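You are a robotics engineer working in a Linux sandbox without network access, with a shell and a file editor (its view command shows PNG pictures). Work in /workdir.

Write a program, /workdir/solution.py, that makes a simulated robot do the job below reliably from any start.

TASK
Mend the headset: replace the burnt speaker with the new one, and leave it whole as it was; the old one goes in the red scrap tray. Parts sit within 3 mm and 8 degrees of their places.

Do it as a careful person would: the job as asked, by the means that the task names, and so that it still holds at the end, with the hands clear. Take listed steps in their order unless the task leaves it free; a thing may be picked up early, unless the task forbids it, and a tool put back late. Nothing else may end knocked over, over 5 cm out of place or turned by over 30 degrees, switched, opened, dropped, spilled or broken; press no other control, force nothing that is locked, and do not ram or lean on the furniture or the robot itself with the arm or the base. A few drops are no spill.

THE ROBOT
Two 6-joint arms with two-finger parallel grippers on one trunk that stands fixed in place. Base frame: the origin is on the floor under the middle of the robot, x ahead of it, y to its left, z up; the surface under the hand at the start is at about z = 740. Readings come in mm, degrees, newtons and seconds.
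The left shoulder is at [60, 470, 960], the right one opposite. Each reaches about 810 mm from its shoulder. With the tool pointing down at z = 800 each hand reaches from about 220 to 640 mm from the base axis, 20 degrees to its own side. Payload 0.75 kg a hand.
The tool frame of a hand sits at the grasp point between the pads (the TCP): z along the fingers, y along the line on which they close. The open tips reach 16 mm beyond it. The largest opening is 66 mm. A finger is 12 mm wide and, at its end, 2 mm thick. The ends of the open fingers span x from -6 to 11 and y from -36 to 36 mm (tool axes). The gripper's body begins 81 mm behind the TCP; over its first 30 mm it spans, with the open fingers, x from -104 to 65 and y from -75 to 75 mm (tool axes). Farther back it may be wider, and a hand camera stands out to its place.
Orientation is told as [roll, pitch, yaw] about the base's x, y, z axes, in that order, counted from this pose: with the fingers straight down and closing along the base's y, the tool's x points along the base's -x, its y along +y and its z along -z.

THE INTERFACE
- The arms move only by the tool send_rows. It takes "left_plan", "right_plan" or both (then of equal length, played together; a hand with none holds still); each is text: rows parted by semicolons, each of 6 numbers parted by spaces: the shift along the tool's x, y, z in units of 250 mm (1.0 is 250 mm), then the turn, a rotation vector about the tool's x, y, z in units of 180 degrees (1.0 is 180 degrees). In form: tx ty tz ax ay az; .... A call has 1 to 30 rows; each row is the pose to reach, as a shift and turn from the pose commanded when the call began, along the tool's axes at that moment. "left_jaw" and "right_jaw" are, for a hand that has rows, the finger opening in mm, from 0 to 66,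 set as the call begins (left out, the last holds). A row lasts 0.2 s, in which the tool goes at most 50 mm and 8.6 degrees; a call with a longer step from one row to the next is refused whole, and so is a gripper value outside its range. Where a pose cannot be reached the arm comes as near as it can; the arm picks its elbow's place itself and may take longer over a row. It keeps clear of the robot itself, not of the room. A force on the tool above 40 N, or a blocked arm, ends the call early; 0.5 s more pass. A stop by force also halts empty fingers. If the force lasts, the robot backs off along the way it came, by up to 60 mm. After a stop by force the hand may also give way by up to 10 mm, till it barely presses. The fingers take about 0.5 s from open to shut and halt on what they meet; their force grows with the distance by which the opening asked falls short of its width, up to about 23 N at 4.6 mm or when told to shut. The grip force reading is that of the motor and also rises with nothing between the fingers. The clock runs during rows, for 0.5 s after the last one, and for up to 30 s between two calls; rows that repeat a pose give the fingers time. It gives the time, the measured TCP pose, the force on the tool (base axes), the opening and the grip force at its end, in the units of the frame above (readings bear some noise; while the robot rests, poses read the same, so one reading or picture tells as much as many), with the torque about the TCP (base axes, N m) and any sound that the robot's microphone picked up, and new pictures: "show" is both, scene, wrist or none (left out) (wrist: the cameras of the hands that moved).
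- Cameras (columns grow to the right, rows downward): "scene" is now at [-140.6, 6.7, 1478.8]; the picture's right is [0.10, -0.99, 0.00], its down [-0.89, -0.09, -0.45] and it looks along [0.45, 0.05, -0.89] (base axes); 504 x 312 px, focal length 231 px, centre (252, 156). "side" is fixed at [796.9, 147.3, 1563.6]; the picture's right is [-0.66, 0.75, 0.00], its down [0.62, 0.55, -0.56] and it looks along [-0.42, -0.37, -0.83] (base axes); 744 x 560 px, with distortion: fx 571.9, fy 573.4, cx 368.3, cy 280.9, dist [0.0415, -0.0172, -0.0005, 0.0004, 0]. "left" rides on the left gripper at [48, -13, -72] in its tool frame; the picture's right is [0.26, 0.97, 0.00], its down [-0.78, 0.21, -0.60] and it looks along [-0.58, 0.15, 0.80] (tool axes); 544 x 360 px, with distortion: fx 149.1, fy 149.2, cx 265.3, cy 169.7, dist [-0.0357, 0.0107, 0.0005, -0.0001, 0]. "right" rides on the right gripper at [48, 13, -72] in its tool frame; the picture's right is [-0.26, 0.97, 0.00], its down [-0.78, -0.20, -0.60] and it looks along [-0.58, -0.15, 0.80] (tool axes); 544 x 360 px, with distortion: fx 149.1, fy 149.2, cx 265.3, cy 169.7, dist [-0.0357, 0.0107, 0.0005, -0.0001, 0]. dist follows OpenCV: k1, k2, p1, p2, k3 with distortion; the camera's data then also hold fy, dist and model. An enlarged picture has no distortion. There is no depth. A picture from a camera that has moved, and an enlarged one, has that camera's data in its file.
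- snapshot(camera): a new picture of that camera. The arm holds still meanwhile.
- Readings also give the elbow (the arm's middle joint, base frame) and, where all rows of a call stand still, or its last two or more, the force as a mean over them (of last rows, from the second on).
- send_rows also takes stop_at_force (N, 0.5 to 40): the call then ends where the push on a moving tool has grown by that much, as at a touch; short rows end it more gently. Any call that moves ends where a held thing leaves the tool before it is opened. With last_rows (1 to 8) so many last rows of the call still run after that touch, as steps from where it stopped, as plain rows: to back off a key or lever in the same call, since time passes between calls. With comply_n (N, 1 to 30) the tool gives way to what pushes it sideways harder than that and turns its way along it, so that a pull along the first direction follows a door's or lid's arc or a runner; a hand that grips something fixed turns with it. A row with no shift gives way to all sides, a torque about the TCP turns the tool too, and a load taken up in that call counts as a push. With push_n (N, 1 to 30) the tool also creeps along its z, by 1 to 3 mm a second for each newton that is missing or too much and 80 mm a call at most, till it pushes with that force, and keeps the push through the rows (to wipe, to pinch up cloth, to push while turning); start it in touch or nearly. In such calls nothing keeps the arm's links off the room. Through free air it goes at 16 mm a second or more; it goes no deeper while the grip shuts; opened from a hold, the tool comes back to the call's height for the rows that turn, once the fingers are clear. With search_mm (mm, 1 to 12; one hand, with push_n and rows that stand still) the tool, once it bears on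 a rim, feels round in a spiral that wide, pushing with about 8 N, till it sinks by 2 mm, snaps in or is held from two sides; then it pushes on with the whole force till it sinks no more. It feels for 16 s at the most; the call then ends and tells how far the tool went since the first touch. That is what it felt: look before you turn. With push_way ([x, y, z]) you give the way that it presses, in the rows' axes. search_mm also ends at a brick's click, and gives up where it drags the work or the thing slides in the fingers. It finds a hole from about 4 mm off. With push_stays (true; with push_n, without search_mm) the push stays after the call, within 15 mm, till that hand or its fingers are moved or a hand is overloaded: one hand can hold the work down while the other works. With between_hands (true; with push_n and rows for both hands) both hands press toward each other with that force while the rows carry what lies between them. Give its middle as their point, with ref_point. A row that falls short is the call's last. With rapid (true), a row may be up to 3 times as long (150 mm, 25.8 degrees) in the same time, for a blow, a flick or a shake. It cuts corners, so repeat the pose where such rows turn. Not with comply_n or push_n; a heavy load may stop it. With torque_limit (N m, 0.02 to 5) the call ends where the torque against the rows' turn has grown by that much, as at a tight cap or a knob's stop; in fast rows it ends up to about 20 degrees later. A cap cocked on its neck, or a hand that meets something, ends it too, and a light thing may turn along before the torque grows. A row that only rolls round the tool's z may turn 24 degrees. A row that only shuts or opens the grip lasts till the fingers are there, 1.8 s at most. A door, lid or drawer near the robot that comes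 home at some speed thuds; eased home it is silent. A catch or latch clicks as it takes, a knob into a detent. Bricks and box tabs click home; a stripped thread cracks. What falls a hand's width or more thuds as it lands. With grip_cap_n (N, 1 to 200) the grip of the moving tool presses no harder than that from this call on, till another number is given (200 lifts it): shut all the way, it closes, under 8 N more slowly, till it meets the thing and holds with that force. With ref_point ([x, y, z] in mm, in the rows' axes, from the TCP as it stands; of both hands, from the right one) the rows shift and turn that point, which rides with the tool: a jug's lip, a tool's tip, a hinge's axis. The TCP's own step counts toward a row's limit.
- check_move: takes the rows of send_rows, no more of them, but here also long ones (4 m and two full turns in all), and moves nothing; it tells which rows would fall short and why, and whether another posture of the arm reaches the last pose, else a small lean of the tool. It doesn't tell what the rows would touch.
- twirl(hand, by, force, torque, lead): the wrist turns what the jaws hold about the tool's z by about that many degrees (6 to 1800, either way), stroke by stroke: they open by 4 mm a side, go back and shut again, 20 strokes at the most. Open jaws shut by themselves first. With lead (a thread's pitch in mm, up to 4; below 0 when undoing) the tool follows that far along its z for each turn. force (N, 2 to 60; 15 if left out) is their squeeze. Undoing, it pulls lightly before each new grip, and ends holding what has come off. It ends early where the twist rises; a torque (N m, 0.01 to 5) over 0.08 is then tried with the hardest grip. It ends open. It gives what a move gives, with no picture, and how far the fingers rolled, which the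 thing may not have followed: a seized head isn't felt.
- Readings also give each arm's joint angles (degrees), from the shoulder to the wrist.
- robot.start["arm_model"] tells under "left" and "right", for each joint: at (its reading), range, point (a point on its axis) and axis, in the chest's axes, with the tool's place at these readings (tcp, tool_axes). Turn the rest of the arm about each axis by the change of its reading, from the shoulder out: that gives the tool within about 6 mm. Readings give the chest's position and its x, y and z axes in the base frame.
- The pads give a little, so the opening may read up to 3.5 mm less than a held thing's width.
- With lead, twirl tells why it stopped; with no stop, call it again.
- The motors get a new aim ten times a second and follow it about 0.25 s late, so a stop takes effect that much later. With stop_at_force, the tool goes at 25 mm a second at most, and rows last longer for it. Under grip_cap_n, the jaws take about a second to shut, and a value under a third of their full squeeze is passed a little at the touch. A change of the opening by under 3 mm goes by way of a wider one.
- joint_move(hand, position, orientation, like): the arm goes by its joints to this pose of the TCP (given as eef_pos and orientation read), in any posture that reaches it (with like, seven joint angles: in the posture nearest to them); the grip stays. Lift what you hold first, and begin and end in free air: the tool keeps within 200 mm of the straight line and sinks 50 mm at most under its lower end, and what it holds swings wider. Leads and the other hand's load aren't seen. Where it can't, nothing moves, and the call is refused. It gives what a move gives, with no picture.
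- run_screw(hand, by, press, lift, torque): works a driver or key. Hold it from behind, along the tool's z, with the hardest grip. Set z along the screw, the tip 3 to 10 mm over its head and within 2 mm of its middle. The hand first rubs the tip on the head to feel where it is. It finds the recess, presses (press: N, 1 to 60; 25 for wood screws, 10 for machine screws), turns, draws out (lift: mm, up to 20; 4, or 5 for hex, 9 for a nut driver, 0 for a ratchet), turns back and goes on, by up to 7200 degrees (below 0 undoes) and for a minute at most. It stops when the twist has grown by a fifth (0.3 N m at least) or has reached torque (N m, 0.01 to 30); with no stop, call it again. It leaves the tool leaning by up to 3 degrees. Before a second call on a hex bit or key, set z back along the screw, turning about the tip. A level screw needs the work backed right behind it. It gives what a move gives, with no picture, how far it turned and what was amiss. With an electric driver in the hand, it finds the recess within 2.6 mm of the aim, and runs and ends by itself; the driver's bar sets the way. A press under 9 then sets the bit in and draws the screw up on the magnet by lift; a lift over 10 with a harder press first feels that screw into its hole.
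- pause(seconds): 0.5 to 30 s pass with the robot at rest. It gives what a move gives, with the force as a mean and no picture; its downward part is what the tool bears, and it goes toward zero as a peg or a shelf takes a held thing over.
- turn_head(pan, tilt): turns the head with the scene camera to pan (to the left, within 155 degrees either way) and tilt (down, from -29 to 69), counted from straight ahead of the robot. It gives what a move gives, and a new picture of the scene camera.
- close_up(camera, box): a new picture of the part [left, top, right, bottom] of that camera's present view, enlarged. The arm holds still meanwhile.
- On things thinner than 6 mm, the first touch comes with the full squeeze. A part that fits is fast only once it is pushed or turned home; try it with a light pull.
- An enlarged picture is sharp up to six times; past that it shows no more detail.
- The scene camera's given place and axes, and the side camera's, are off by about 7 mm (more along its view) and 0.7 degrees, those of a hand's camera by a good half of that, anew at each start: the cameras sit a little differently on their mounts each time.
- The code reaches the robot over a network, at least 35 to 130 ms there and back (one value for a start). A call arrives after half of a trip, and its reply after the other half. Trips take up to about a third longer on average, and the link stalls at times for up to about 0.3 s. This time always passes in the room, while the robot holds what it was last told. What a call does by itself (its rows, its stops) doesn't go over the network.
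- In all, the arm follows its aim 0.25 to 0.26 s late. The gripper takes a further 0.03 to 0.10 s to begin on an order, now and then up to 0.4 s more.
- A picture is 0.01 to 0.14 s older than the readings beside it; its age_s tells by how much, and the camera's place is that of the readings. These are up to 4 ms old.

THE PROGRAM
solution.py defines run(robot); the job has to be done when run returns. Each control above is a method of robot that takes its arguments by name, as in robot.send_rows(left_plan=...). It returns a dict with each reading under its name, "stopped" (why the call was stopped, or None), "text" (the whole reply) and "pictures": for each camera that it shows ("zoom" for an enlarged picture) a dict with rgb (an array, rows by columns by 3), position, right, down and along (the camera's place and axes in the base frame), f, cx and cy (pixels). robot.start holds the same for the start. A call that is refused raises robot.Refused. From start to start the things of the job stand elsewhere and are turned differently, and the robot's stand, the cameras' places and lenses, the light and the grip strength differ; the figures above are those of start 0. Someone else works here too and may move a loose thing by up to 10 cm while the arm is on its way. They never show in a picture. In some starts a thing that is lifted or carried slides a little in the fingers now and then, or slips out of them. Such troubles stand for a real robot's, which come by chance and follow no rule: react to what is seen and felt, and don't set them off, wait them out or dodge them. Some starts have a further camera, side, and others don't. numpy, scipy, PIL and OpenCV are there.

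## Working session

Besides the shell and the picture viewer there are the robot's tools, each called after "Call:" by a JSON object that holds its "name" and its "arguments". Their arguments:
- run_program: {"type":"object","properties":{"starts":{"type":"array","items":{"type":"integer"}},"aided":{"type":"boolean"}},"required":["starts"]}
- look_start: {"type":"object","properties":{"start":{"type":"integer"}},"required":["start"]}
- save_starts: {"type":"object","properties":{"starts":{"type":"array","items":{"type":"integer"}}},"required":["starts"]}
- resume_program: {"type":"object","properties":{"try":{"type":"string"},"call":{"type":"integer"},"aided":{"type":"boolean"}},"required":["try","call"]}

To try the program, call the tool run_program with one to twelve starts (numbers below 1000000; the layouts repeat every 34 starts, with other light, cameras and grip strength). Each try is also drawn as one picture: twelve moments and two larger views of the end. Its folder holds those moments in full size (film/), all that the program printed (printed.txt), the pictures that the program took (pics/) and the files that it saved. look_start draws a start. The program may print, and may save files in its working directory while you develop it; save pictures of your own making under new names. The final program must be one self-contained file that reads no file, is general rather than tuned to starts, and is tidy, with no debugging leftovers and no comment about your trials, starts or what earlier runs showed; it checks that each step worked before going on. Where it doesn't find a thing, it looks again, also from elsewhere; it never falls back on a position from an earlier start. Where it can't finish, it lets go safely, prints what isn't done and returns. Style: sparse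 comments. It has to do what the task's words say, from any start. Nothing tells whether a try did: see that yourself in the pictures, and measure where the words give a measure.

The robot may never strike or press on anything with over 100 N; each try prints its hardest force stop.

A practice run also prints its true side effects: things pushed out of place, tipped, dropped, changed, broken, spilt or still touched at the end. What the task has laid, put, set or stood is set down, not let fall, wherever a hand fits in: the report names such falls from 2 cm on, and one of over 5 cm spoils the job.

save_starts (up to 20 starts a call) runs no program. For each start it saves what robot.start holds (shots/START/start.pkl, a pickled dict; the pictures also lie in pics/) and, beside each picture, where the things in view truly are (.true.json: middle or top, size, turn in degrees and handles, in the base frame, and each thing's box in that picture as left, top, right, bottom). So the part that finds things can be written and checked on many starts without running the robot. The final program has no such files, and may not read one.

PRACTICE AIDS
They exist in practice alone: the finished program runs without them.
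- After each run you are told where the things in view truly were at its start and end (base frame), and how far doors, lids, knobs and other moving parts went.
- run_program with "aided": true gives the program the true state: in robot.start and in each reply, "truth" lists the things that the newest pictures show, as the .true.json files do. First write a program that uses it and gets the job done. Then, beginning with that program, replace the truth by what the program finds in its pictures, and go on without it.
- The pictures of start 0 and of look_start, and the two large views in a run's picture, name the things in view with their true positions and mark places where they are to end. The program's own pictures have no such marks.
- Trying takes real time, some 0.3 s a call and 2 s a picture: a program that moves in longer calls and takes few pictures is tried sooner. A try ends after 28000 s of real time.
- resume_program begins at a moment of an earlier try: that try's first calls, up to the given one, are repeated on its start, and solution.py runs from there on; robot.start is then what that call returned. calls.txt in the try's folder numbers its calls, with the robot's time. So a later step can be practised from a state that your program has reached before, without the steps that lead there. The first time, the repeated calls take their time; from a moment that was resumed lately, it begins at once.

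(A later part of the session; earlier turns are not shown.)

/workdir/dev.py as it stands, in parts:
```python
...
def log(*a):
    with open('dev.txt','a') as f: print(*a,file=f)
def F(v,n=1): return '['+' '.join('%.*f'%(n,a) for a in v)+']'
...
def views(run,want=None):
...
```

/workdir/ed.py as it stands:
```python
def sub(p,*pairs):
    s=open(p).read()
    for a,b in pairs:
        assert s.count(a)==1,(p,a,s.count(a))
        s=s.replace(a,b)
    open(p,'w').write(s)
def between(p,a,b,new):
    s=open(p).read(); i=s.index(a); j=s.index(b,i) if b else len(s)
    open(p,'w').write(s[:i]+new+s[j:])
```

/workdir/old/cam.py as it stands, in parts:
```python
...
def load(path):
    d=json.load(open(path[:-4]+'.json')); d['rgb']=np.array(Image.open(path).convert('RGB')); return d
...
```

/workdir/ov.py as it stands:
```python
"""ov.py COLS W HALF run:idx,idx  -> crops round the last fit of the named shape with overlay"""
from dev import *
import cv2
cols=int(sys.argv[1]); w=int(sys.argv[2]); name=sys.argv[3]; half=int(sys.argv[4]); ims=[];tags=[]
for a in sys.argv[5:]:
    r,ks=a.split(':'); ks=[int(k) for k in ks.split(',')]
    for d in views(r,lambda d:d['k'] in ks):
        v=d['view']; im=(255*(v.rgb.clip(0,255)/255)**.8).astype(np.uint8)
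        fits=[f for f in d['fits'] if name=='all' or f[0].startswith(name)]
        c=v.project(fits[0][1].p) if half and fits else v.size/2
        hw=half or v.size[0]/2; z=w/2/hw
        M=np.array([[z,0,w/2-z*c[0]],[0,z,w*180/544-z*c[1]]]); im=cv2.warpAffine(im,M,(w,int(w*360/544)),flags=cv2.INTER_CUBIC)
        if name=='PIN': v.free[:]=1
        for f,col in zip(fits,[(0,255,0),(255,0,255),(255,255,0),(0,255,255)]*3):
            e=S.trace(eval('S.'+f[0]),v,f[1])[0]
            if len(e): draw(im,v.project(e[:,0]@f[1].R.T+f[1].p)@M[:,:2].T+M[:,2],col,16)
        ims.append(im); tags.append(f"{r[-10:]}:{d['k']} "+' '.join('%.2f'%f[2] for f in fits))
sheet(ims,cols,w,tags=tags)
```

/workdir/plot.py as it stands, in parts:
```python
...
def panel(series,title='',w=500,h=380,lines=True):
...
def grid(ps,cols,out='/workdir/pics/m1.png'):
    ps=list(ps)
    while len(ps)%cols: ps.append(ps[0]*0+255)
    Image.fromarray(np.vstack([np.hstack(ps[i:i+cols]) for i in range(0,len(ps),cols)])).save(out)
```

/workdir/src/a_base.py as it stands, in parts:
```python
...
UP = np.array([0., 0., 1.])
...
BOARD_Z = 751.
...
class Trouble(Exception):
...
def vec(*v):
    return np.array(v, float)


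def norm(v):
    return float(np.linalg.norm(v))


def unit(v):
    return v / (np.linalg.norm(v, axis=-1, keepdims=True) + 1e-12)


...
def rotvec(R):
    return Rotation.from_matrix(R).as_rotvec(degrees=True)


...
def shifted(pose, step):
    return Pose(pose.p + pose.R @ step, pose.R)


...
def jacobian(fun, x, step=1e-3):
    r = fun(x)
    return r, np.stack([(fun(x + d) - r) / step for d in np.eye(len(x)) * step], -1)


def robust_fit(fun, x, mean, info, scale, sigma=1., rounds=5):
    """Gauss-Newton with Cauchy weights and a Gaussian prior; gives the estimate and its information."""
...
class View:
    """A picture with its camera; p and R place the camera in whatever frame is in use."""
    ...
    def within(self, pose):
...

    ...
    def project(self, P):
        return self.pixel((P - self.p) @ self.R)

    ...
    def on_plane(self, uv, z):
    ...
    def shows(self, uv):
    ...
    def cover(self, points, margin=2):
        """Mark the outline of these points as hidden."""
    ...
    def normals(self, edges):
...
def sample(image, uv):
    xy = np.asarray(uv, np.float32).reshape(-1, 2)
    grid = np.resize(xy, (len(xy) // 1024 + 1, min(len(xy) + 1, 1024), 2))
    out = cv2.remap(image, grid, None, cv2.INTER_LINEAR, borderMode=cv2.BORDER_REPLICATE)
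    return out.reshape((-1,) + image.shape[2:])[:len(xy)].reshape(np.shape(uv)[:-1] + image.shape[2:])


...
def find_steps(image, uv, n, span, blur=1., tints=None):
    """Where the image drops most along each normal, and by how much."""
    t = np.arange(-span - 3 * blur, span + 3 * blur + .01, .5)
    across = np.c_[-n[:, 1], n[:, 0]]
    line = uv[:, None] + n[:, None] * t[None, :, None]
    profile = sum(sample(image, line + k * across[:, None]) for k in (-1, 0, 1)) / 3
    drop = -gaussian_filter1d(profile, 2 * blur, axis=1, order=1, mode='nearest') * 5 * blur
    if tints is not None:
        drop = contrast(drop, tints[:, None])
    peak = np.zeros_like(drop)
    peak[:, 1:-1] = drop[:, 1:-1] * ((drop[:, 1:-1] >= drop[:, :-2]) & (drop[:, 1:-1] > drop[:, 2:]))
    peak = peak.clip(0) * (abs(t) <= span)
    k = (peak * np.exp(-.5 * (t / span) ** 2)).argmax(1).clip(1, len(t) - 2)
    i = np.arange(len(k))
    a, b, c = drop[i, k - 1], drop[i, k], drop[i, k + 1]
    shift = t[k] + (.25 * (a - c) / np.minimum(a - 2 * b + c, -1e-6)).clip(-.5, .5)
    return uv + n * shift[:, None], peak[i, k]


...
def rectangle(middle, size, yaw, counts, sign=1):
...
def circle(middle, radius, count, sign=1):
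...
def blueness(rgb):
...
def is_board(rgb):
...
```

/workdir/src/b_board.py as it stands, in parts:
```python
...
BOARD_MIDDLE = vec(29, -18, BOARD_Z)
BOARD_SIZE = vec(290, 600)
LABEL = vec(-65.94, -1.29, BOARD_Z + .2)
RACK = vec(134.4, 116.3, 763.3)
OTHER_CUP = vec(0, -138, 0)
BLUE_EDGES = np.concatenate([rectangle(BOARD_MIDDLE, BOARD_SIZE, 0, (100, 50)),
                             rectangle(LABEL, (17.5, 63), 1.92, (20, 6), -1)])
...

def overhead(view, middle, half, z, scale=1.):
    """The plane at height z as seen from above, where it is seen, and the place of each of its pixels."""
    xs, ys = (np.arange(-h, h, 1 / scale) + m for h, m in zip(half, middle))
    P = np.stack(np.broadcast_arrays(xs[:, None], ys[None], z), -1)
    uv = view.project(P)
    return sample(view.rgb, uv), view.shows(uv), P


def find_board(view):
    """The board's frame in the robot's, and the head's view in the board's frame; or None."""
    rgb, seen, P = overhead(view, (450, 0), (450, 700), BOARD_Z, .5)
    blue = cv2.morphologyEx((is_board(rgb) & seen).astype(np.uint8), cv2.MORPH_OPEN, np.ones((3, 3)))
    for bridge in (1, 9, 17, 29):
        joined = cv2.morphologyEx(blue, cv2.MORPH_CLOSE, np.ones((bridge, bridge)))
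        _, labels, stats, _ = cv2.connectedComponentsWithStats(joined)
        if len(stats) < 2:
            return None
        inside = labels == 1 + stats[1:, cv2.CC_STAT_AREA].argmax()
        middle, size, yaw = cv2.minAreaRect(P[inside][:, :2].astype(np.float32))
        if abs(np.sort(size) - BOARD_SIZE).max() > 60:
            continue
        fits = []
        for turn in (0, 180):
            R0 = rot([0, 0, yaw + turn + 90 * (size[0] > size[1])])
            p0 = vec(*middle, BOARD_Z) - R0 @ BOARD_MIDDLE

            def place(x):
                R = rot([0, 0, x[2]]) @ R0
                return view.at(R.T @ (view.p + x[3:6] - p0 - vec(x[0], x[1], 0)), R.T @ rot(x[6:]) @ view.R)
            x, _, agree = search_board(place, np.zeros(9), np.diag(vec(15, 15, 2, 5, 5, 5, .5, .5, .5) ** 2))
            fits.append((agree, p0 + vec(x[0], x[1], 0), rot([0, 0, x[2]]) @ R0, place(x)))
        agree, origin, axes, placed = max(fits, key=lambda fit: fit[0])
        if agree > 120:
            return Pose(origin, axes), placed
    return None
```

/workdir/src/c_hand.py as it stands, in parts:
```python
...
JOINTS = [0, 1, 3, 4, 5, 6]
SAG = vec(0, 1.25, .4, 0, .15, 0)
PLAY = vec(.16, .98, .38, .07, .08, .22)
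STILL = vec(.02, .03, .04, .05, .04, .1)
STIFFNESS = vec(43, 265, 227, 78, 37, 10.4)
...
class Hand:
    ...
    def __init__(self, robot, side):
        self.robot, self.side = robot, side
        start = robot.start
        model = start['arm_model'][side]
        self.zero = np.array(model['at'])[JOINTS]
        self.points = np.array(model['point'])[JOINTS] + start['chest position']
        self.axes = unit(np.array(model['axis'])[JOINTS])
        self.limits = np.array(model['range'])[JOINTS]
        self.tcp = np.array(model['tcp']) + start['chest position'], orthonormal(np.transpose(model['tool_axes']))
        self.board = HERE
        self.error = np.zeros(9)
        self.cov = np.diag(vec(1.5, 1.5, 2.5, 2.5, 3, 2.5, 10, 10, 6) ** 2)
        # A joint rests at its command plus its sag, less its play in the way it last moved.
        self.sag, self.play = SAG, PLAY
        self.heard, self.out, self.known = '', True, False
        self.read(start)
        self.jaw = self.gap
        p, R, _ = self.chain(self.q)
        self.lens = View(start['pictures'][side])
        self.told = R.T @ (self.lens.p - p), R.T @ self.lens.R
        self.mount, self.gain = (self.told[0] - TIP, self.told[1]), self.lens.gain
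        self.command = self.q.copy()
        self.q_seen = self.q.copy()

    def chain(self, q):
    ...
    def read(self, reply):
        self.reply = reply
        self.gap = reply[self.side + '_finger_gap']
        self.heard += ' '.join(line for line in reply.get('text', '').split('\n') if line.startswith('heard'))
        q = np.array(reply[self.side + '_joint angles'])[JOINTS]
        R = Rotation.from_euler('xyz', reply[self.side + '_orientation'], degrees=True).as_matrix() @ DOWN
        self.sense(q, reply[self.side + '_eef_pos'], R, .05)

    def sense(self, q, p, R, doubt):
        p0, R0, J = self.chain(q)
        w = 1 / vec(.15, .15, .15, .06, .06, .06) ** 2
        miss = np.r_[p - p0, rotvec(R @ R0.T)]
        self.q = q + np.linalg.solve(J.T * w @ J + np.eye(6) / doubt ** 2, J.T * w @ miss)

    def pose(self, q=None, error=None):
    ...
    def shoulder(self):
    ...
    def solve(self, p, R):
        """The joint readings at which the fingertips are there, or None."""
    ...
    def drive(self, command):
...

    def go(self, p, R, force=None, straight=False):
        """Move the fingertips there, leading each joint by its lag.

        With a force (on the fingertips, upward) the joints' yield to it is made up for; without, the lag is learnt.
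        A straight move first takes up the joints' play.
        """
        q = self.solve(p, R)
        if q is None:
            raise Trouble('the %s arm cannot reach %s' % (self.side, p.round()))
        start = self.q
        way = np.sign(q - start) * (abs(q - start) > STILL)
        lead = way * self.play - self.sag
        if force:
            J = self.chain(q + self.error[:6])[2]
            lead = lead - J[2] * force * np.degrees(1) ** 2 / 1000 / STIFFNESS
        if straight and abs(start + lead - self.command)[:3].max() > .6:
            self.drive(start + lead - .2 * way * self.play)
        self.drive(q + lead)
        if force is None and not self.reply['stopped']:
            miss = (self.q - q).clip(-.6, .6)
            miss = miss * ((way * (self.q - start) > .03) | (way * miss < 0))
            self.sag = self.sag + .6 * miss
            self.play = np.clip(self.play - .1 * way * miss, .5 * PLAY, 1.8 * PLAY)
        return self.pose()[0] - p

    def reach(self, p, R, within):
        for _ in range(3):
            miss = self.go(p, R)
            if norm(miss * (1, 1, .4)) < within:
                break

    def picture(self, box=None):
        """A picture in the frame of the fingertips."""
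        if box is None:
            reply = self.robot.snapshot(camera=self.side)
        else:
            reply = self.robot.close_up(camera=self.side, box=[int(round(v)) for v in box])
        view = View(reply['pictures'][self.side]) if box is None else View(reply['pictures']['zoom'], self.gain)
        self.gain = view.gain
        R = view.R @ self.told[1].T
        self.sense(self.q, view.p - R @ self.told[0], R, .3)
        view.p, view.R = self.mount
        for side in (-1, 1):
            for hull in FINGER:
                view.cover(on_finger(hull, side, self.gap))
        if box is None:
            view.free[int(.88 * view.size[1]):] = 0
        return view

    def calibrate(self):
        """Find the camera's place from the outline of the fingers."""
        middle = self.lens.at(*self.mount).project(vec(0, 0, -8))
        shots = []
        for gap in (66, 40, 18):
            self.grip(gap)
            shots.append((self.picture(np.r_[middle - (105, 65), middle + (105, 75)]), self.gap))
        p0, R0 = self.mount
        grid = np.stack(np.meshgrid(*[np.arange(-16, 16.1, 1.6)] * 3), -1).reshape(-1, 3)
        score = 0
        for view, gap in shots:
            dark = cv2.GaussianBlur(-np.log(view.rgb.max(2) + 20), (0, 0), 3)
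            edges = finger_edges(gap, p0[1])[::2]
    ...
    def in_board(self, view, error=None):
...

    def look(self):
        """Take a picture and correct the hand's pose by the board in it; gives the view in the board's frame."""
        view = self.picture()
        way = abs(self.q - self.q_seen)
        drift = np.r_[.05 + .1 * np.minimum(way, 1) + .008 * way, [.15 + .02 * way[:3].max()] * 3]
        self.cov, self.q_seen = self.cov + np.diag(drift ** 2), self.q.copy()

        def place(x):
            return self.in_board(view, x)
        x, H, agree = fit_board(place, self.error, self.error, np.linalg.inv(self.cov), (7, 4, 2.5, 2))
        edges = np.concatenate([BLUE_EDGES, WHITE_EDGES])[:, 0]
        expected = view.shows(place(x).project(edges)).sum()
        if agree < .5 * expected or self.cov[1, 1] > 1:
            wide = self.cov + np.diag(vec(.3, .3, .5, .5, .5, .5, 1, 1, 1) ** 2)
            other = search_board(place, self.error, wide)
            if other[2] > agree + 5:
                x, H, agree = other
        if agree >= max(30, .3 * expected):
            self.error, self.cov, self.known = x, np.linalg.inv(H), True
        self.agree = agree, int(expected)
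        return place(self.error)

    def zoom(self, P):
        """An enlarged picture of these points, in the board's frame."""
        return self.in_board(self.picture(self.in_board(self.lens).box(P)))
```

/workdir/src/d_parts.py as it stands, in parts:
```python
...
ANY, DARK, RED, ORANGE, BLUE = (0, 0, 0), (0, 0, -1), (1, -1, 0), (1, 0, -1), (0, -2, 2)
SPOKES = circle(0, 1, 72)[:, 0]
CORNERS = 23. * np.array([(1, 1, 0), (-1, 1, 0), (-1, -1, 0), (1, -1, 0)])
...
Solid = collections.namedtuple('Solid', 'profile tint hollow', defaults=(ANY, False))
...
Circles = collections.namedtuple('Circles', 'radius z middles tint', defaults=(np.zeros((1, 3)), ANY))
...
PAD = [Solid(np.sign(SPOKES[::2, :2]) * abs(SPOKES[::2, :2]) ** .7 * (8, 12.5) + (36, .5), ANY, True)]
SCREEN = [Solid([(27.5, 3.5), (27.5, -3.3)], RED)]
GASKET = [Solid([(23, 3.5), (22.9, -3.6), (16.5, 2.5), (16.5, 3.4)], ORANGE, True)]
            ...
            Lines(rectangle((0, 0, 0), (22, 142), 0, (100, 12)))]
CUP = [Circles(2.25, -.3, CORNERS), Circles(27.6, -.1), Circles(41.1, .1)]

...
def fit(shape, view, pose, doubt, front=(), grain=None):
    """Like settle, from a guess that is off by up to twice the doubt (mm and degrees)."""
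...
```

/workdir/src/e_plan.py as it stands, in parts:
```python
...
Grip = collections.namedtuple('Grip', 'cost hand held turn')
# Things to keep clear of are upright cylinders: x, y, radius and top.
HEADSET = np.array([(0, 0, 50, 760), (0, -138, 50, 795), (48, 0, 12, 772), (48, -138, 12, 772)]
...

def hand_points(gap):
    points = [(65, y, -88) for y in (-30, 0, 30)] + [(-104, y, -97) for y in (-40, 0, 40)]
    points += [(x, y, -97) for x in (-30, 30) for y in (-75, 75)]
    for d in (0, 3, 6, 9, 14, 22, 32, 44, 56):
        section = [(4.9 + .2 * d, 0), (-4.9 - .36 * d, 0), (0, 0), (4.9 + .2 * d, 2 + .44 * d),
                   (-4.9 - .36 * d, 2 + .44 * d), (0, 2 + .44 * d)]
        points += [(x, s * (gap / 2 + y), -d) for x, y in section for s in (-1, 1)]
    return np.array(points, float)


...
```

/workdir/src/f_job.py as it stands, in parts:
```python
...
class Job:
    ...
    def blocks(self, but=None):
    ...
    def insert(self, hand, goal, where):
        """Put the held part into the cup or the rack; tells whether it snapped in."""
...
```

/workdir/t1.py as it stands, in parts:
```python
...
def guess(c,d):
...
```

```bash
cd /workdir && n=$(grep -n "CARRY plate" runs/039_start2/dev.txt | tail -1 | cut -d: -f1); sed -n "$n,+75p" runs/039_start2/dev.txt | grep -E "zoom|plan|fit (CUP|PLATE)|INSERT|lowered" | cut -c1-120 | head -30; grep -n -E "CARRY (gasket|new|burnt)" runs/039_start2/dev.txt
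```

```text
 397.9   plan left cost 1.4 yaw -50 lean 8 turn -0 off [0.0 -0.0 0.5] goal [-0.9 1.2 778.4]
 404.1   zoom #81 call 465
 404.1     fit PLATE [-0.4 191.5 759.0] t[0.4 0.1] y-0.2 d [-0.1 -0.0 0.1] q0.87
 404.1     fit PLATE [-0.4 191.5 759.0] t[0.4 0.1] y-60.2 d [-0.0 -0.0 0.1] q0.81
 404.1     fit PLATE [-0.4 191.5 759.0] t[0.3 0.1] y59.8 d [-0.0 -0.1 0.1] q0.81
 404.1     fit PLATE [-0.4 191.5 759.0] t[0.4 0.1] y-0.2 d [-0.1 -0.0 2.0] q0.86
 404.1     fit PLATE [-0.4 191.5 759.0] t[0.4 0.1] y-60.2 d [-0.0 -0.1 2.0] q0.81
 404.1     fit PLATE [-0.4 191.5 759.0] t[0.3 0.1] y59.8 d [-0.0 -0.1 2.0] q0.81
 409.7   lowered, short -0.3
 413.8  INSERT
 417.8   zoom #83 call 477
 417.8     fit PLATE [0.5 1.3 798.0] t[0.8 0.3] y1.7 d [0.2 -0.2 2.8] q0.86
 417.8     fit CUP [-1.3 1.1 772.4] t[0.9 -0.1] y-0.6 d [-0.4 -0.2 -0.0] q0.81
 419.8   zoom #84 call 480
 419.8     fit PLATE [-1.9 2.2 792.4] t[1.2 -0.1] y-0.4 d [-0.0 0.0 -0.0] q0.87
 419.8     fit CUP [-2.9 1.2 768.3] t[1.0 -1.6] y-0.6 d [-1.5 0.1 -4.1] q0.88
 420.8   zoom #85 call 482
 420.8     fit PLATE [-2.1 1.6 786.9] t[1.0 -1.7] y-0.7 d [-0.1 0.0 0.1] q0.84
 420.8     fit CUP [-3.0 1.0 767.8] t[0.9 -2.2] y-0.7 d [-0.1 -0.2 -0.4] q0.89
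 422.6   lowered, short 8.2
 424.1   zoom #86 call 487
 424.1     fit PLATE [-2.7 1.2 786.6] t[-2.8 -5.3] y-0.6 d [-0.4 0.1 -0.2] q0.81
 424.1     fit CUP [-3.1 1.2 768.2] t[1.0 -2.7] y-0.7 d [-0.1 0.1 0.3] q0.86
 426.9   zoom #87 call 491
 426.9     fit PLATE [-3.3 1.3 788.5] t[1.1 -3.0] y-0.8 d [-0.1 0.0 0.1] q0.85
 426.9     fit CUP [-3.0 0.6 768.0] t[0.5 -2.7] y-0.7 d [0.2 -0.5 -0.2] q0.96
 428.6   lowered, short 10.9
 430.2   zoom #88 call 496
 430.2     fit PLATE [-3.7 0.5 788.0] t[2.4 -4.1] y-0.1 d [0.3 0.1 -1.1] q0.85
 430.2     fit CUP [-3.0 0.8 767.8] t[0.5 -2.8] y-0.7 d [-0.0 0.1 -0.2] q0.88
491: 277.5 === CARRY gasket call 328
533: 306.8 === CARRY burnt speaker call 359
585: 346.9 === CARRY new speaker call 400
634: 373.9 === CARRY gasket call 431
```

```bash
cd /workdir && sed -n 585,690p runs/039_start2/dev.txt | grep -E "zoom|fit CUP|SEATED|held" | cut -c1-150; python3 ov.py 3 530 all 0 039_start2:83,84,86,72,76,79
```

```text
 356.6   zoom #69 call 410
 366.3   zoom #71 call 421
 366.3   held True [-1.9 0.2 -0.9] [-3.8 -1.3 793.2] t[2.0 -1.0] y0.3 TRUE [-3 -1 793] t2 y-99.0
 366.3     fit CUP [-1.2 1.5 771.9] t[1.2 0.1] y-0.4 d [0.4 3.3 -0.5] q0.66
 367.5   zoom #72 call 423
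 367.5   held True [-1.7 -0.0 -1.3] [-2.3 1.2 784.6] t[1.5 0.4] y-0.1 TRUE [-1 2 783] t1 y-99.0
 367.5     fit CUP [-1.2 1.5 771.8] t[1.1 -0.0] y-0.5 d [0.0 0.0 -0.1] q0.66
 373.9  zoom #73 call 431
 373.9    fit CUP [-1.0 1.3 771.7] t[0.9 0.1] y-0.4 d [0.2 -0.2 -0.1] q0.72
 373.9  SEATED True [-1.0 0.7 772.4] t[0.2 -0.6] y-0.5 TRUE [0 1 770] t1 y-99.0 cup [-1.0 1.3 771.7] t[0.9 0.1] y-0.4
 380.0   zoom #75 call 438
 390.6   zoom #77 call 449
 390.6   held True [0.5 -0.1 -1.7] [-3.9 -0.3 794.5] t[1.3 0.3] y-0.4 TRUE [-3 0 793] t2 y-91.0
 390.6     fit CUP [-1.0 1.4 772.4] t[1.3 0.4] y-0.4 d [0.0 0.1 0.7] q0.61
 392.1   zoom #78 call 451
 392.1   held True [0.4 -0.2 -1.8] [-1.6 1.9 788.2] t[1.3 0.4] y-0.2 TRUE [0 2 787] t2 y-91.0
 392.1     fit CUP [-1.3 1.3 772.5] t[1.6 0.9] y-0.5 d [-0.3 -0.1 0.1] q0.68
 397.9  zoom #79 call 458
 397.9    fit CUP [-0.9 1.3 772.4] t[1.1 0.1] y-0.4 d [0.4 -0.0 -0.1] q0.72
 397.9  SEATED True [-0.7 1.3 778.7] t[0.3 0.2] y-0.5 TRUE [1 1 776] t1 y-91.0 cup [-0.9 1.3 772.4] t[1.1 0.1] y-0.4
 404.1   zoom #81 call 465
```

View /workdir/pics/m1.png

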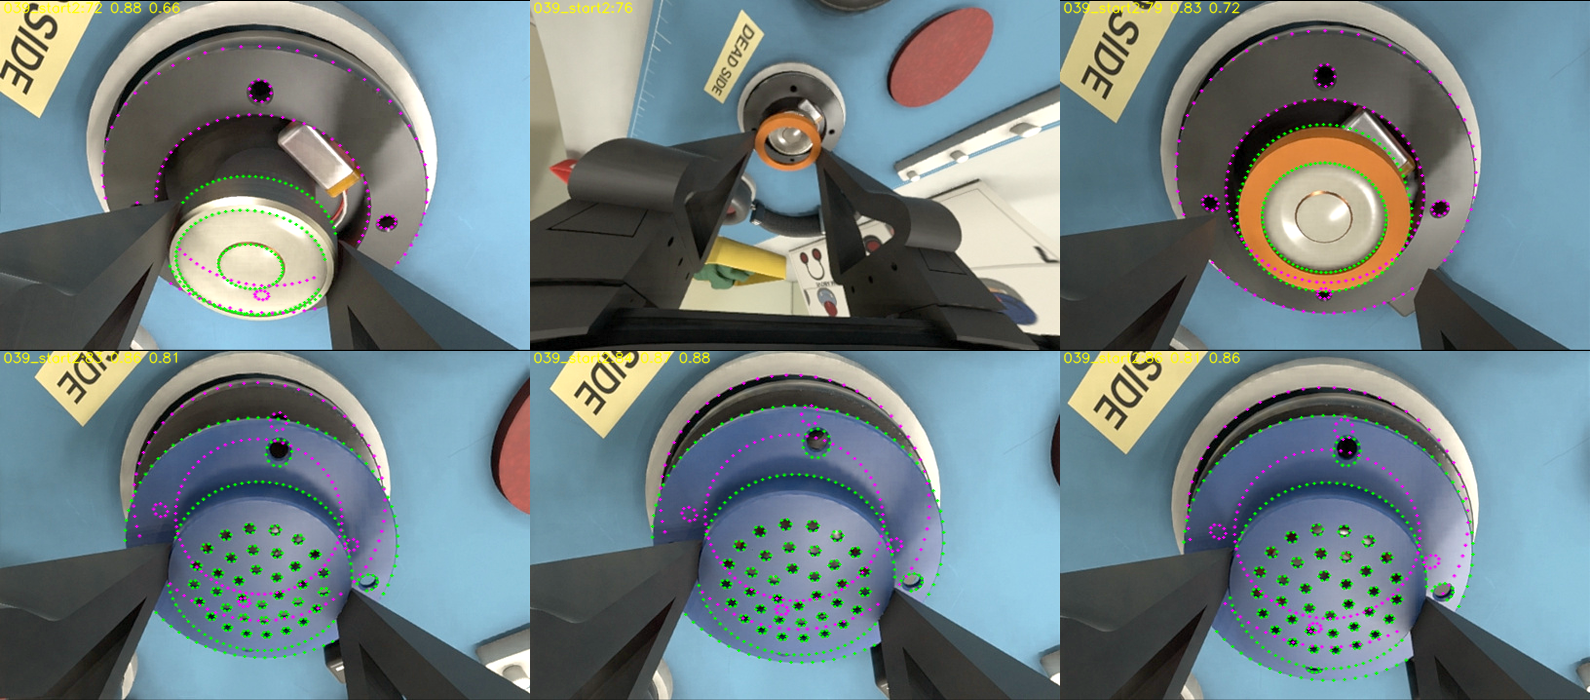

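```bash
cd /workdir && cat > p2.py <<'EOF'
from dev import *
from S import *
import plot
pts={0:[],1:[]}
for r in ('039_start2','039_start8','038_start2'):
  for d in views(r,lambda d:d['tag']=='zoom' and d['k']<81 and any(f[0] in('CUP','PLATE') and norm(f[1].p[:2])<9 and f[1].p[2]<781 and f[2]>.65 for f in d['fits'])):
    f=[f for f in d['fits'] if f[0] in('CUP','PLATE') and f[1].p[2]<781][0]; cup=f[1] if f[0]=='CUP' else shifted(f[1],-6*UP)
    v=d['view'].within(cup); red=np.log(v.rgb[...,0]+20)
    for k,(rad,z,s) in enumerate(((42.5,-4,-1),(49,-11,1))):
        e=circle(UP*z,rad,90,s); e=e[(e[:,0]@unit(v.p*(1,1,0)))>.15*rad]
        uv,n=v.normals(e); seen,drop=find_steps(red,uv,n,12); ok=(drop>(.6,.25)[k])&v.shows(seen)
        if ok.sum()>10: pts[k].append((v,seen[ok],r,d['k'],cup.p[2]))
ps=[]
for k in (0,1):
    best=[]
    for z in np.arange(-20,1,.5):
        R=np.concatenate([np.hypot(*v.on_plane(s,z)[:,:2].T) for v,s,*_ in pts[k]]); best.append((np.median(abs(R-np.median(R))),z,np.median(R)))
    print(k,len(pts[k]),np.array(sorted(best)[:5]))
    z=sorted(best)[0][1]
    print(' '.join('%s:%d %.1f'%(r[-1],kk,np.median(np.hypot(*v.on_plane(s,z)[:,:2].T))) for v,s,r,kk,cz in pts[k]))
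    X=[];Y=[]
    for v,s,*_ in pts[k]:
        P=v.on_plane(s,z); u=unit(P*(1,1,0)); X+=list(((v.p-P)*u).sum(1)/(v.p[2]-z)); Y+=list(np.hypot(*P[:,:2].T))
    ps.append(plot.panel([(np.array(X),np.array(Y))],'radius vs view slope',lines=False,w=700))
plot.grid(ps,2)
EOF
python3 p2.py
```

```text
0 20 [[ 0.36 -6.5  42.77]
 [ 0.37 -7.   42.72]
 [ 0.37 -6.   42.78]
 [ 0.41 -5.5  42.79]
 [ 0.43 -7.5  42.68]]
2:10 42.6 2:15 42.9 2:25 43.0 2:51 43.3 2:56 42.5 2:71 42.7 2:72 42.7 2:73 42.7 2:78 42.1 2:79 42.1 8:14 42.8 8:16 43.3 8:18 43.3 8:24 42.7 8:38 43.1 8:45 43.0 2:10 42.8 2:15 43.2 2:25 43.1 2:26 43.1
1 21 [[  0.46 -10.5   47.84]
 [  0.48 -11.    47.83]
 [  0.49 -10.    47.87]
 [  0.51 -12.    47.88]
 [  0.51 -11.5   47.86]]
2:10 47.3 2:15 48.4 2:25 48.4 2:51 48.1 2:56 47.7 2:71 47.8 2:72 47.8 2:73 47.9 2:78 47.2 2:79 47.6 8:14 47.4 8:16 47.7 8:18 47.8 8:24 48.8 8:38 50.0 8:45 47.6 2:10 47.3 2:15 48.9 2:16 49.7 2:25 48.3 2:26 48.4
```

View /workdir/pics/m1.png

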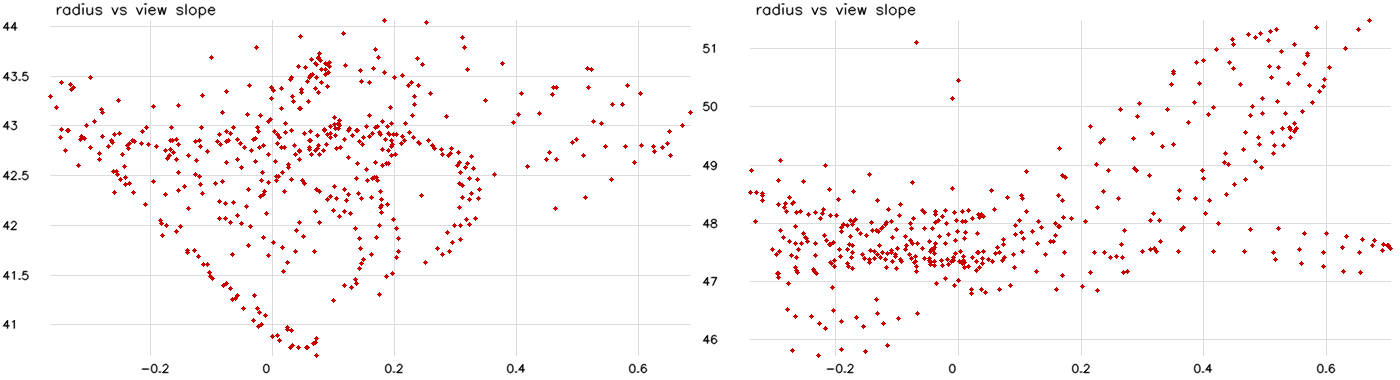

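```bash
cd /workdir && sed -n 101,128p runs/039_start8/dev.txt | cut -c1-120; grep -n "!!" runs/039_start8/dev.txt runs/039_start2/dev.txt | cut -c1-110; sed -n 42,66p runs/039_start8/dev.txt | grep " go " | cut -c1-110
```

```text
  72.0   lowered, short -1.9
  72.8   r go [-1.5 -0.1 780.1] miss [0.1 -0.8 -1.7]  
  75.4   !!  heard: pop
  75.4   grip 0 -> 54.1
  75.4   work 1
  76.2    r go [-0.6 0.1 782.0] miss [0.2 0.4 0.3] f-1.0 F[-0 0 -2]
  77.0    r go [-0.6 0.1 784.1] miss [-0.3 -0.4 -2.0] f-0.7 F[4 3 -1]
  77.9    r go [-0.6 0.1 783.9] miss [0.9 1.6 2.4] f-2.7 F[0 0 -2]
  78.7    r go [-0.6 0.1 788.1] miss [-0.1 0.5 -1.6] f-0.3 F[3 5 -1]
  79.5    r go [-0.6 0.1 788.3] miss [-0.2 -0.3 -0.5] f-1.9 F[3 3 -2]
  80.3    r go [-0.6 0.1 789.6] miss [1.2 1.2 1.5] f-2.4 F[0 1 -2]
  81.2    r go [-0.6 0.1 792.9] miss [0.2 -0.1 -1.5] f-0.9 F[3 5 -2]
  82.0    r go [-0.6 0.1 793.2] miss [-0.2 -0.9 -1.1] f-2.4 F[0 0 -2]
  82.8    r go [-0.6 0.1 793.9] miss [1.4 1.6 2.5] f-3.5 F[2 3 -1]
  83.7    r go [-0.6 0.1 798.3] miss [-0.0 0.8 -0.3] f-0.9 F[0 -0 -2]
  84.5    r go [-0.6 0.1 799.8] miss [0.2 -0.5 -1.0] f-1.2 F[2 4 -1]
  85.3    r go [-0.6 0.1 800.5] miss [-0.6 -1.1 -1.6] f-2.3 F[1 3 -2]
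  86.1    r go [-0.6 0.1 800.7] miss [0.4 0.4 1.8] f-3.9 F[3 4 -1]
  87.0    r go [-0.6 0.1 802.5] miss [0.6 0.4 0.2] f0.0 
  87.0   work -> False
  88.6   grip 63 -> 63.1
  90.2   r go [0.0 0.6 807.8] miss [-0.6 -0.3 -2.4]  
  91.0   r go [0.0 0.6 820.1] miss [0.2 -0.0 -0.9]  
  91.0   raised Lost 
  92.5  grip 60 -> 60.0
  93.3  r go [0.6 0.9 825.0] miss [-0.2 0.1 -0.7]  
  93.3  PICK ['dust screen']
  93.3   plan right cost 1.8 yaw 80 lean 3 turn 0 off [0.0 -0.0 -1.6] goal [79.0 -68.0 754.5]
runs/039_start8/dev.txt:61:  48.8    !!  heard: pop
runs/039_start8/dev.txt:103:  75.4   !!  heard: pop
runs/039_start8/dev.txt:174: 124.9   !!  heard: snap
runs/039_start8/dev.txt:183: 130.7    !!  heard: pop
runs/039_start8/dev.txt:242: 180.6    !!  heard: pop
runs/039_start8/dev.txt:353: 232.0    !!  heard: pop
runs/039_start8/dev.txt:419: 275.8    !!  heard: pop
runs/039_start8/dev.txt:569: 349.0    !!  heard: pop
runs/039_start2/dev.txt:42:  33.1    !!  heard: pop
runs/039_start2/dev.txt:85:  55.5    !!  heard: pop
runs/039_start2/dev.txt:137:  94.3    !!  heard: pop
runs/039_start2/dev.txt:225: 137.9    !!  heard: pop
runs/039_start2/dev.txt:323: 189.2    !!  heard: pop
runs/039_start2/dev.txt:410: 235.0    !!  heard: pop
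  36.1   r go [-34.6 21.6 802.6] miss [0.8 -0.1 0.1]  
  37.0   r go [-34.6 21.6 797.7] miss [0.1 -0.8 -0.9] f0.0 
  37.8   r go [-34.6 21.6 792.6] miss [-0.3 -1.2 -1.3] f0.0 
  38.6   r go [-34.6 21.6 787.6] miss [-0.3 -0.7 -0.7] f0.0 
  42.3    r go [-36.2 21.4 787.8] miss [0.1 0.3 -0.9] f-1.0 F[1 0 -4]
  43.1    r go [-36.2 21.4 788.7] miss [-0.1 0.0 -0.7] f-1.9 F[5 6 -3]
  43.9    r go [-36.2 21.4 789.8] miss [0.4 0.3 0.1] f-2.6 F[3 5 -4]
  44.7    r go [-36.2 21.4 791.7] miss [0.5 0.7 -1.2] f-2.5 F[2 3 -5]
  45.5    r go [-36.2 21.4 792.2] miss [0.5 0.3 -0.7] f-3.7 F[1 2 -5]
  46.4    r go [-36.2 21.4 793.3] miss [0.6 -0.0 -0.6] f-4.5 F[1 -0 -5]
  47.2    r go [-36.2 21.4 794.5] miss [0.7 0.2 -1.3] f-5.1 F[2 4 -6]
  48.0    r go [-36.2 21.4 795.0] miss [0.7 -0.0 -1.1] f-6.4 F[2 2 -7]
  48.8    r go [-36.2 21.4 795.7] miss [3.3 4.2 10.5] f-7.5 F[-0 -0 -3]
  49.6    r go [-36.2 21.4 806.2] miss [0.3 0.2 -1.0] f0.0 
  50.5   r go [-35.9 21.5 810.2] miss [-0.2 -0.6 -0.6]  
```

```bash
cd /workdir && python3 - <<'EOF'
from ed import *
# ---- board
between('src/b_board.py','BLUE_EDGES =','def overhead','''FLAT_EDGES = np.concatenate([rectangle(BOARD_MIDDLE, BOARD_SIZE, 0, (100, 50)),
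                             rectangle(LABEL, (17.5, 63), 1.92, (20, 6), -1)])
# Things that stand in the way are upright cylinders: x, y, radius and top.
HEADSET = np.array([(0, 0, 50, 760), (0, -138, 50, 795), (48, 0, 12, 772), (48, -138, 12, 772)]
                   + [(x, -69 + s * y, 16, 793) for s in (-1, 1)
                      for x, y in ((76, 69), (96, 68), (116, 62), (134, 52), (149, 38), (159, 21), (163, 0))], float)
RACK_BLOCKS = np.array([(RACK[0], RACK[1] + y, 13, RACK[2]) for y in range(-60, 61, 10)])


def hidden(P, eye, blocks):
    """Which of these points the cylinders hide from the eye."""
    P = P[:, None]
    sight = (eye - P)[..., :2] * ((blocks[:, 3] - P[..., 2]) / (eye[2] - P[..., 2])).clip(0)[..., None]
    away = blocks[:, :2] - P[..., :2]
    t = ((away * sight).sum(-1) / ((sight * sight).sum(-1) + 1e-6)).clip(0, 1)
    return (np.linalg.norm(away - sight * t[..., None], axis=-1) < blocks[:, 2] + 2).any(1)


def board_edges(view, blocks):
    """The edges in sight: those of the board and its label, and the outline of the rack."""
    rack = rectangle(RACK, (22.6, 143.6), 0, (24, 4))
    facing = ((view.p - rack[:, 0]) * rack[:, 2]).sum(1) > 0
    rack[facing, 0] += .5 * rack[facing, 2] + UP * (BOARD_Z - RACK[2])
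    return [edges[~hidden(edges[:, 0], view.p, things) & view.shows(view.project(edges[:, 0]))]
            for edges, things in ((FLAT_EDGES, np.r_[blocks, RACK_BLOCKS]), (rack, blocks))]


def match_board(view, blocks, span):
    """Pair the board's edges with the picture: their points, where they were seen, and the normals."""
    found = []
    for edges, is_rack in zip(board_edges(view, blocks), (False, True)):
        uv, n = view.normals(edges)
        seen, drop = find_steps(view.rgb[..., 0].copy() if is_rack else blueness(view.rgb), uv, n, span)
        inside, outside = sample(view.rgb, seen - 3 * n), sample(view.rgb, seen + 3 * n)
        ok = (drop > 12) & view.shows(seen)
        if is_rack:
            ok &= (inside[:, 0] > 80) & (inside[:, 2] < 1.15 * inside[:, 0]) & is_board(outside)
        else:
            ok &= is_board(inside) & (blueness(outside) < .5 * blueness(inside))
        found.append((edges[ok, 0], seen[ok], n[ok]))
    return [np.concatenate(part) for part in zip(*found)]


def fit_board(place, blocks, x, mean, info, spans):
    """Fit x so that the view place(x) shows the board; gives x, its information and how many edges agree."""
    for span in spans:
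        P, seen, n = match_board(place(x), blocks, span)
        if len(P) < 12:
            return mean, info, 0

        def miss(y):
            return ((place(y).project(P) - seen) * n).sum(1)
        x, H = robust_fit(miss, x, mean, info, span / 5, max(.8, span / 3), 4)
    return x, H, int((abs(miss(x)) < .6).sum())


def search_board(place, blocks, mean, cov):
    """Like fit_board, from a poor guess."""
    view = place(mean)
    image = cv2.GaussianBlur(is_board(view.rgb).astype(np.float32), (0, 0), 3)
    edges = board_edges(view, blocks)[0][::2]
    if len(edges) < 6:
        return mean, np.linalg.inv(cov), 0
    uv, n = view.normals(edges)
    _, J = jacobian(lambda y: place(y).project(edges[:, 0]), mean)
    steps = np.random.default_rng(0).multivariate_normal(0 * mean, cov, 2500)
    steps[0] = 0
    uv = uv + np.einsum('pij,tj->tpi', J, steps)
    score = ((sample(image, uv - 5 * n) - sample(image, uv + 5 * n)) * view.shows(uv)).sum(1)
    fits = [fit_board(place, blocks, mean + steps[k], mean, np.linalg.inv(cov), (14, 9, 5, 3, 2))
            for k in np.argsort(-score)[:5]]
    return max(fits, key=lambda fit: fit[2])


''')
sub('src/b_board.py',("x, _, agree = search_board(place, np.zeros(9), np.diag(vec(15, 15, 2, 5, 5, 5, .5, .5, .5) ** 2))",
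 "doubt = vec(15, 15, 2, 5, 5, 5, .5, .5, .5)\n            x, _, agree = search_board(place, HEADSET, np.zeros(9), np.diag(doubt ** 2))"))
sub('src/a_base.py',("    profile = sum(sample(image, line + k * across[:, None]) for k in (-1, 0, 1)) / 3\n","    profile = sum(sample(image, line + k * across[:, None]) for k in (-1, 0, 1)) / 3\n"),
 ("    xy = np.asarray(uv, np.float32).reshape(-1, 2)\n    grid","    xy = np.asarray(uv, np.float32).reshape(-1, 2)\n    grid"))
between('src/e_plan.py','# Things to keep clear','def hand_points','\n\n')
# ---- hand
sub('src/c_hand.py',
("""SAG = vec(0, 1.25, .4, 0, .15, 0)
PLAY = vec(.16, .98, .38, .07, .08, .22)
STILL = vec(.02, .03, .04, .05, .04, .1)""","""SAG = vec(0, 1.27, .43, 0, .04, .03)
PLAY = vec(.12, .93, .38, .12, .17, .1)
STILL = vec(.04, .05, .1, .12, .12, .15)"""),
("self.sag, self.play = SAG, PLAY","self.sag = SAG"),
("self.sense(q, reply[self.side + '_eef_pos'], R, .05)","self.sense(q, reply[self.side + '_eef_pos'], R)"),
("""    def sense(self, q, p, R, doubt):
        p0, R0, J = self.chain(q)
        w = 1 / vec(.15, .15, .15, .06, .06, .06) ** 2
        miss = np.r_[p - p0, rotvec(R @ R0.T)]
        self.q = q + np.linalg.solve(J.T * w @ J + np.eye(6) / doubt ** 2, J.T * w @ miss)
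""","""    def sense(self, q, p, R):
        p0, R0, J = self.chain(q)
        self.q = q + np.linalg.solve(J.T @ J + 1e-3 * np.eye(6), J.T @ np.r_[p - p0, rotvec(R @ R0.T)])
"""),
("self.sense(self.q, view.p - R @ self.told[0], R, .3)","self.sense(self.q, view.p - R @ self.told[0], R)"),
("for gap in (66, 40, 18):","for gap in (18, 40, 66):"))
between('src/c_hand.py','    def go(','    def picture','''    def go(self, p, R, force=None, straight=False):
        """Move the fingertips there, leading each joint by its lag.

        With a force (on the fingertips, upward) the joints' yield to it is made up for; without, the lag is learnt.
        A straight move first takes up the joints' play.
        """
        q = self.solve(p, R)
        if q is None:
            raise Trouble('the %s arm cannot reach %s' % (self.side, p.round()))
        start = self.q
        way = np.sign(q - start) * (abs(q - start) > STILL)
        lead = way * PLAY - self.sag
        if force:
            J = self.chain(q + self.error[:6])[2]
            lead = lead - J[2] * force * np.degrees(1) ** 2 / 1000 / STIFFNESS
        if straight and abs(start + lead - self.command)[:3].max() > .6:
            self.drive(start + lead - .2 * way * PLAY)
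        self.drive(q + lead)
        if force is None and not self.reply['stopped'] and abs(q - start).max() < 8:
            self.sag = self.sag + .15 * (self.q - q).clip(-.5, .5) * (abs(self.q - start) > .2)
        return self.pose().p - p

    def glide(self, step):
        """Shift the command but keep its turn, since a new turn jolts the fingertips by a millimetre or two."""
        command = self.command
        p, R = self.pose(command).p + step, self.chain(command)[1]
        for _ in range(4):
            _, R0, J = self.chain(command)
            miss = np.r_[self.board.R @ (p - self.pose(command).p), rotvec(R @ R0.T)]
            command = command + np.linalg.solve(J, miss)
        self.drive(command)

    def slant(self, p):
        """A way up from this place along which every joint keeps its direction, and so follows without play."""
        outward = unit((p - self.shoulder()) * (1, 1, 0))
        return UP + .25 * outward + .25 * np.cross(UP, outward)

''')
between('src/c_hand.py','    def look(','    def zoom','''    def look(self, blocks, load=None):
        """Take a picture and correct the hand's pose by the board in it; gives the view in the board's frame."""
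        view = self.picture()
        if load is not None:
            view.cover(load)
        way = abs(self.q - self.q_seen)
        drift = np.r_[.05 + .1 * np.minimum(way, 1) + .008 * way, [.15 + .02 * way[:3].max()] * 3]
        self.cov, self.q_seen = self.cov + np.diag(drift ** 2), self.q.copy()

        def place(x):
            return self.in_board(view, x)

        def share(x, H, agree):
            return agree / max(sum(map(len, board_edges(place(x), blocks))), 50 if self.known else 170)
        found = fit_board(place, blocks, self.error, self.error, np.linalg.inv(self.cov), (7, 4, 2.5, 2))
        if share(*found) < .65 or not self.known:
            wide = self.cov + np.diag(vec(.3, .3, .5, .5, .5, .5, 1, 1, 1) ** 2)
            other = search_board(place, blocks, self.error, wide)
            if other[2] > found[2] + 5:
                found = other
        self.agree = share(*found)
        if self.agree > (.45 if self.known else .6):
            self.error, self.cov, self.known = found[0], np.linalg.inv(found[1]), True
        return place(self.error)

''')
# ---- parts
between('src/d_parts.py','PAD = [','SCREEN = [','''ARC = SPOKES[:19:2, :2]
CUSHION = np.r_[(ARC ** .64 * (8.15, 14) + (35.85, -1))[2:], ARC ** .72 * (-8.15, 13) + (35.85, 0), [(43.8, 4)]]
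PAD = [Solid(CUSHION, ANY, True),
       Solid(np.concatenate([CUSHION] + [ARC ** .5 * (s, -12.5) + (35.85, -.5) for s in (-8.15, 8.15)]), ANY, True)]
PAD_ON_CUP = [Solid(np.r_[CUSHION, [(27.5, .5)]], ANY, True)]
''')
sub('src/d_parts.py',("CUP = [Circles(2.25, -.3, CORNERS), Circles(27.6, -.1), Circles(41.1, .1)]",
 "CUP = [Circles(2.25, -.3, CORNERS), Circles(27.6, -.1), Circles(41.1, .1), Solid([(41.1, 0), (42.8, -6.5)], DARK)]"))
EOF
python3 - <<'EOF'
import sys; sys.path.insert(0,'/workdir')
from dev import *
from S import *
print(CUSHION[:4])
n=0
for s in range(34):
    st=pickle.load(open('/workdir/shots/%d/start.pkl'%s,'rb'))
    r=find_board(View(st['pictures']['scene'])); print(s,r and F(r[0].p[:2],0),end='; ')
EOF
```

```text
[[43.68  6.05]
 [43.28  7.98]
 [42.72  9.55]
 [41.99 10.8 ]]
0 [424 -86]; 1 [380 -28]; 2 [415 26]; 3 [366 23]; 4 [426 18]; 5 [432 29]; 6 [442 20]; 7 [428 19]; 8 [372 -33]; 9 [433 12]; 10 [434 19]; 11 [428 -34]; 12 [427 17]; 13 [444 12]; 14 [429 13]; 15 [426 35]; 16 [436 25]; 17 [372 -30]; 18 [321 17]; 19 [423 32]; 20 [389 -33]; 21 [423 18]; 22 [435 26]; 23 [428 19]; 24 [365 22]; 25 [421 34]; 26 [436 16]; 27 [420 24]; 28 [424 33]; 29 [431 25]; 30 [431 30]; 31 [435 19]; 32 [427 28]; 33 [439 14]; 
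```

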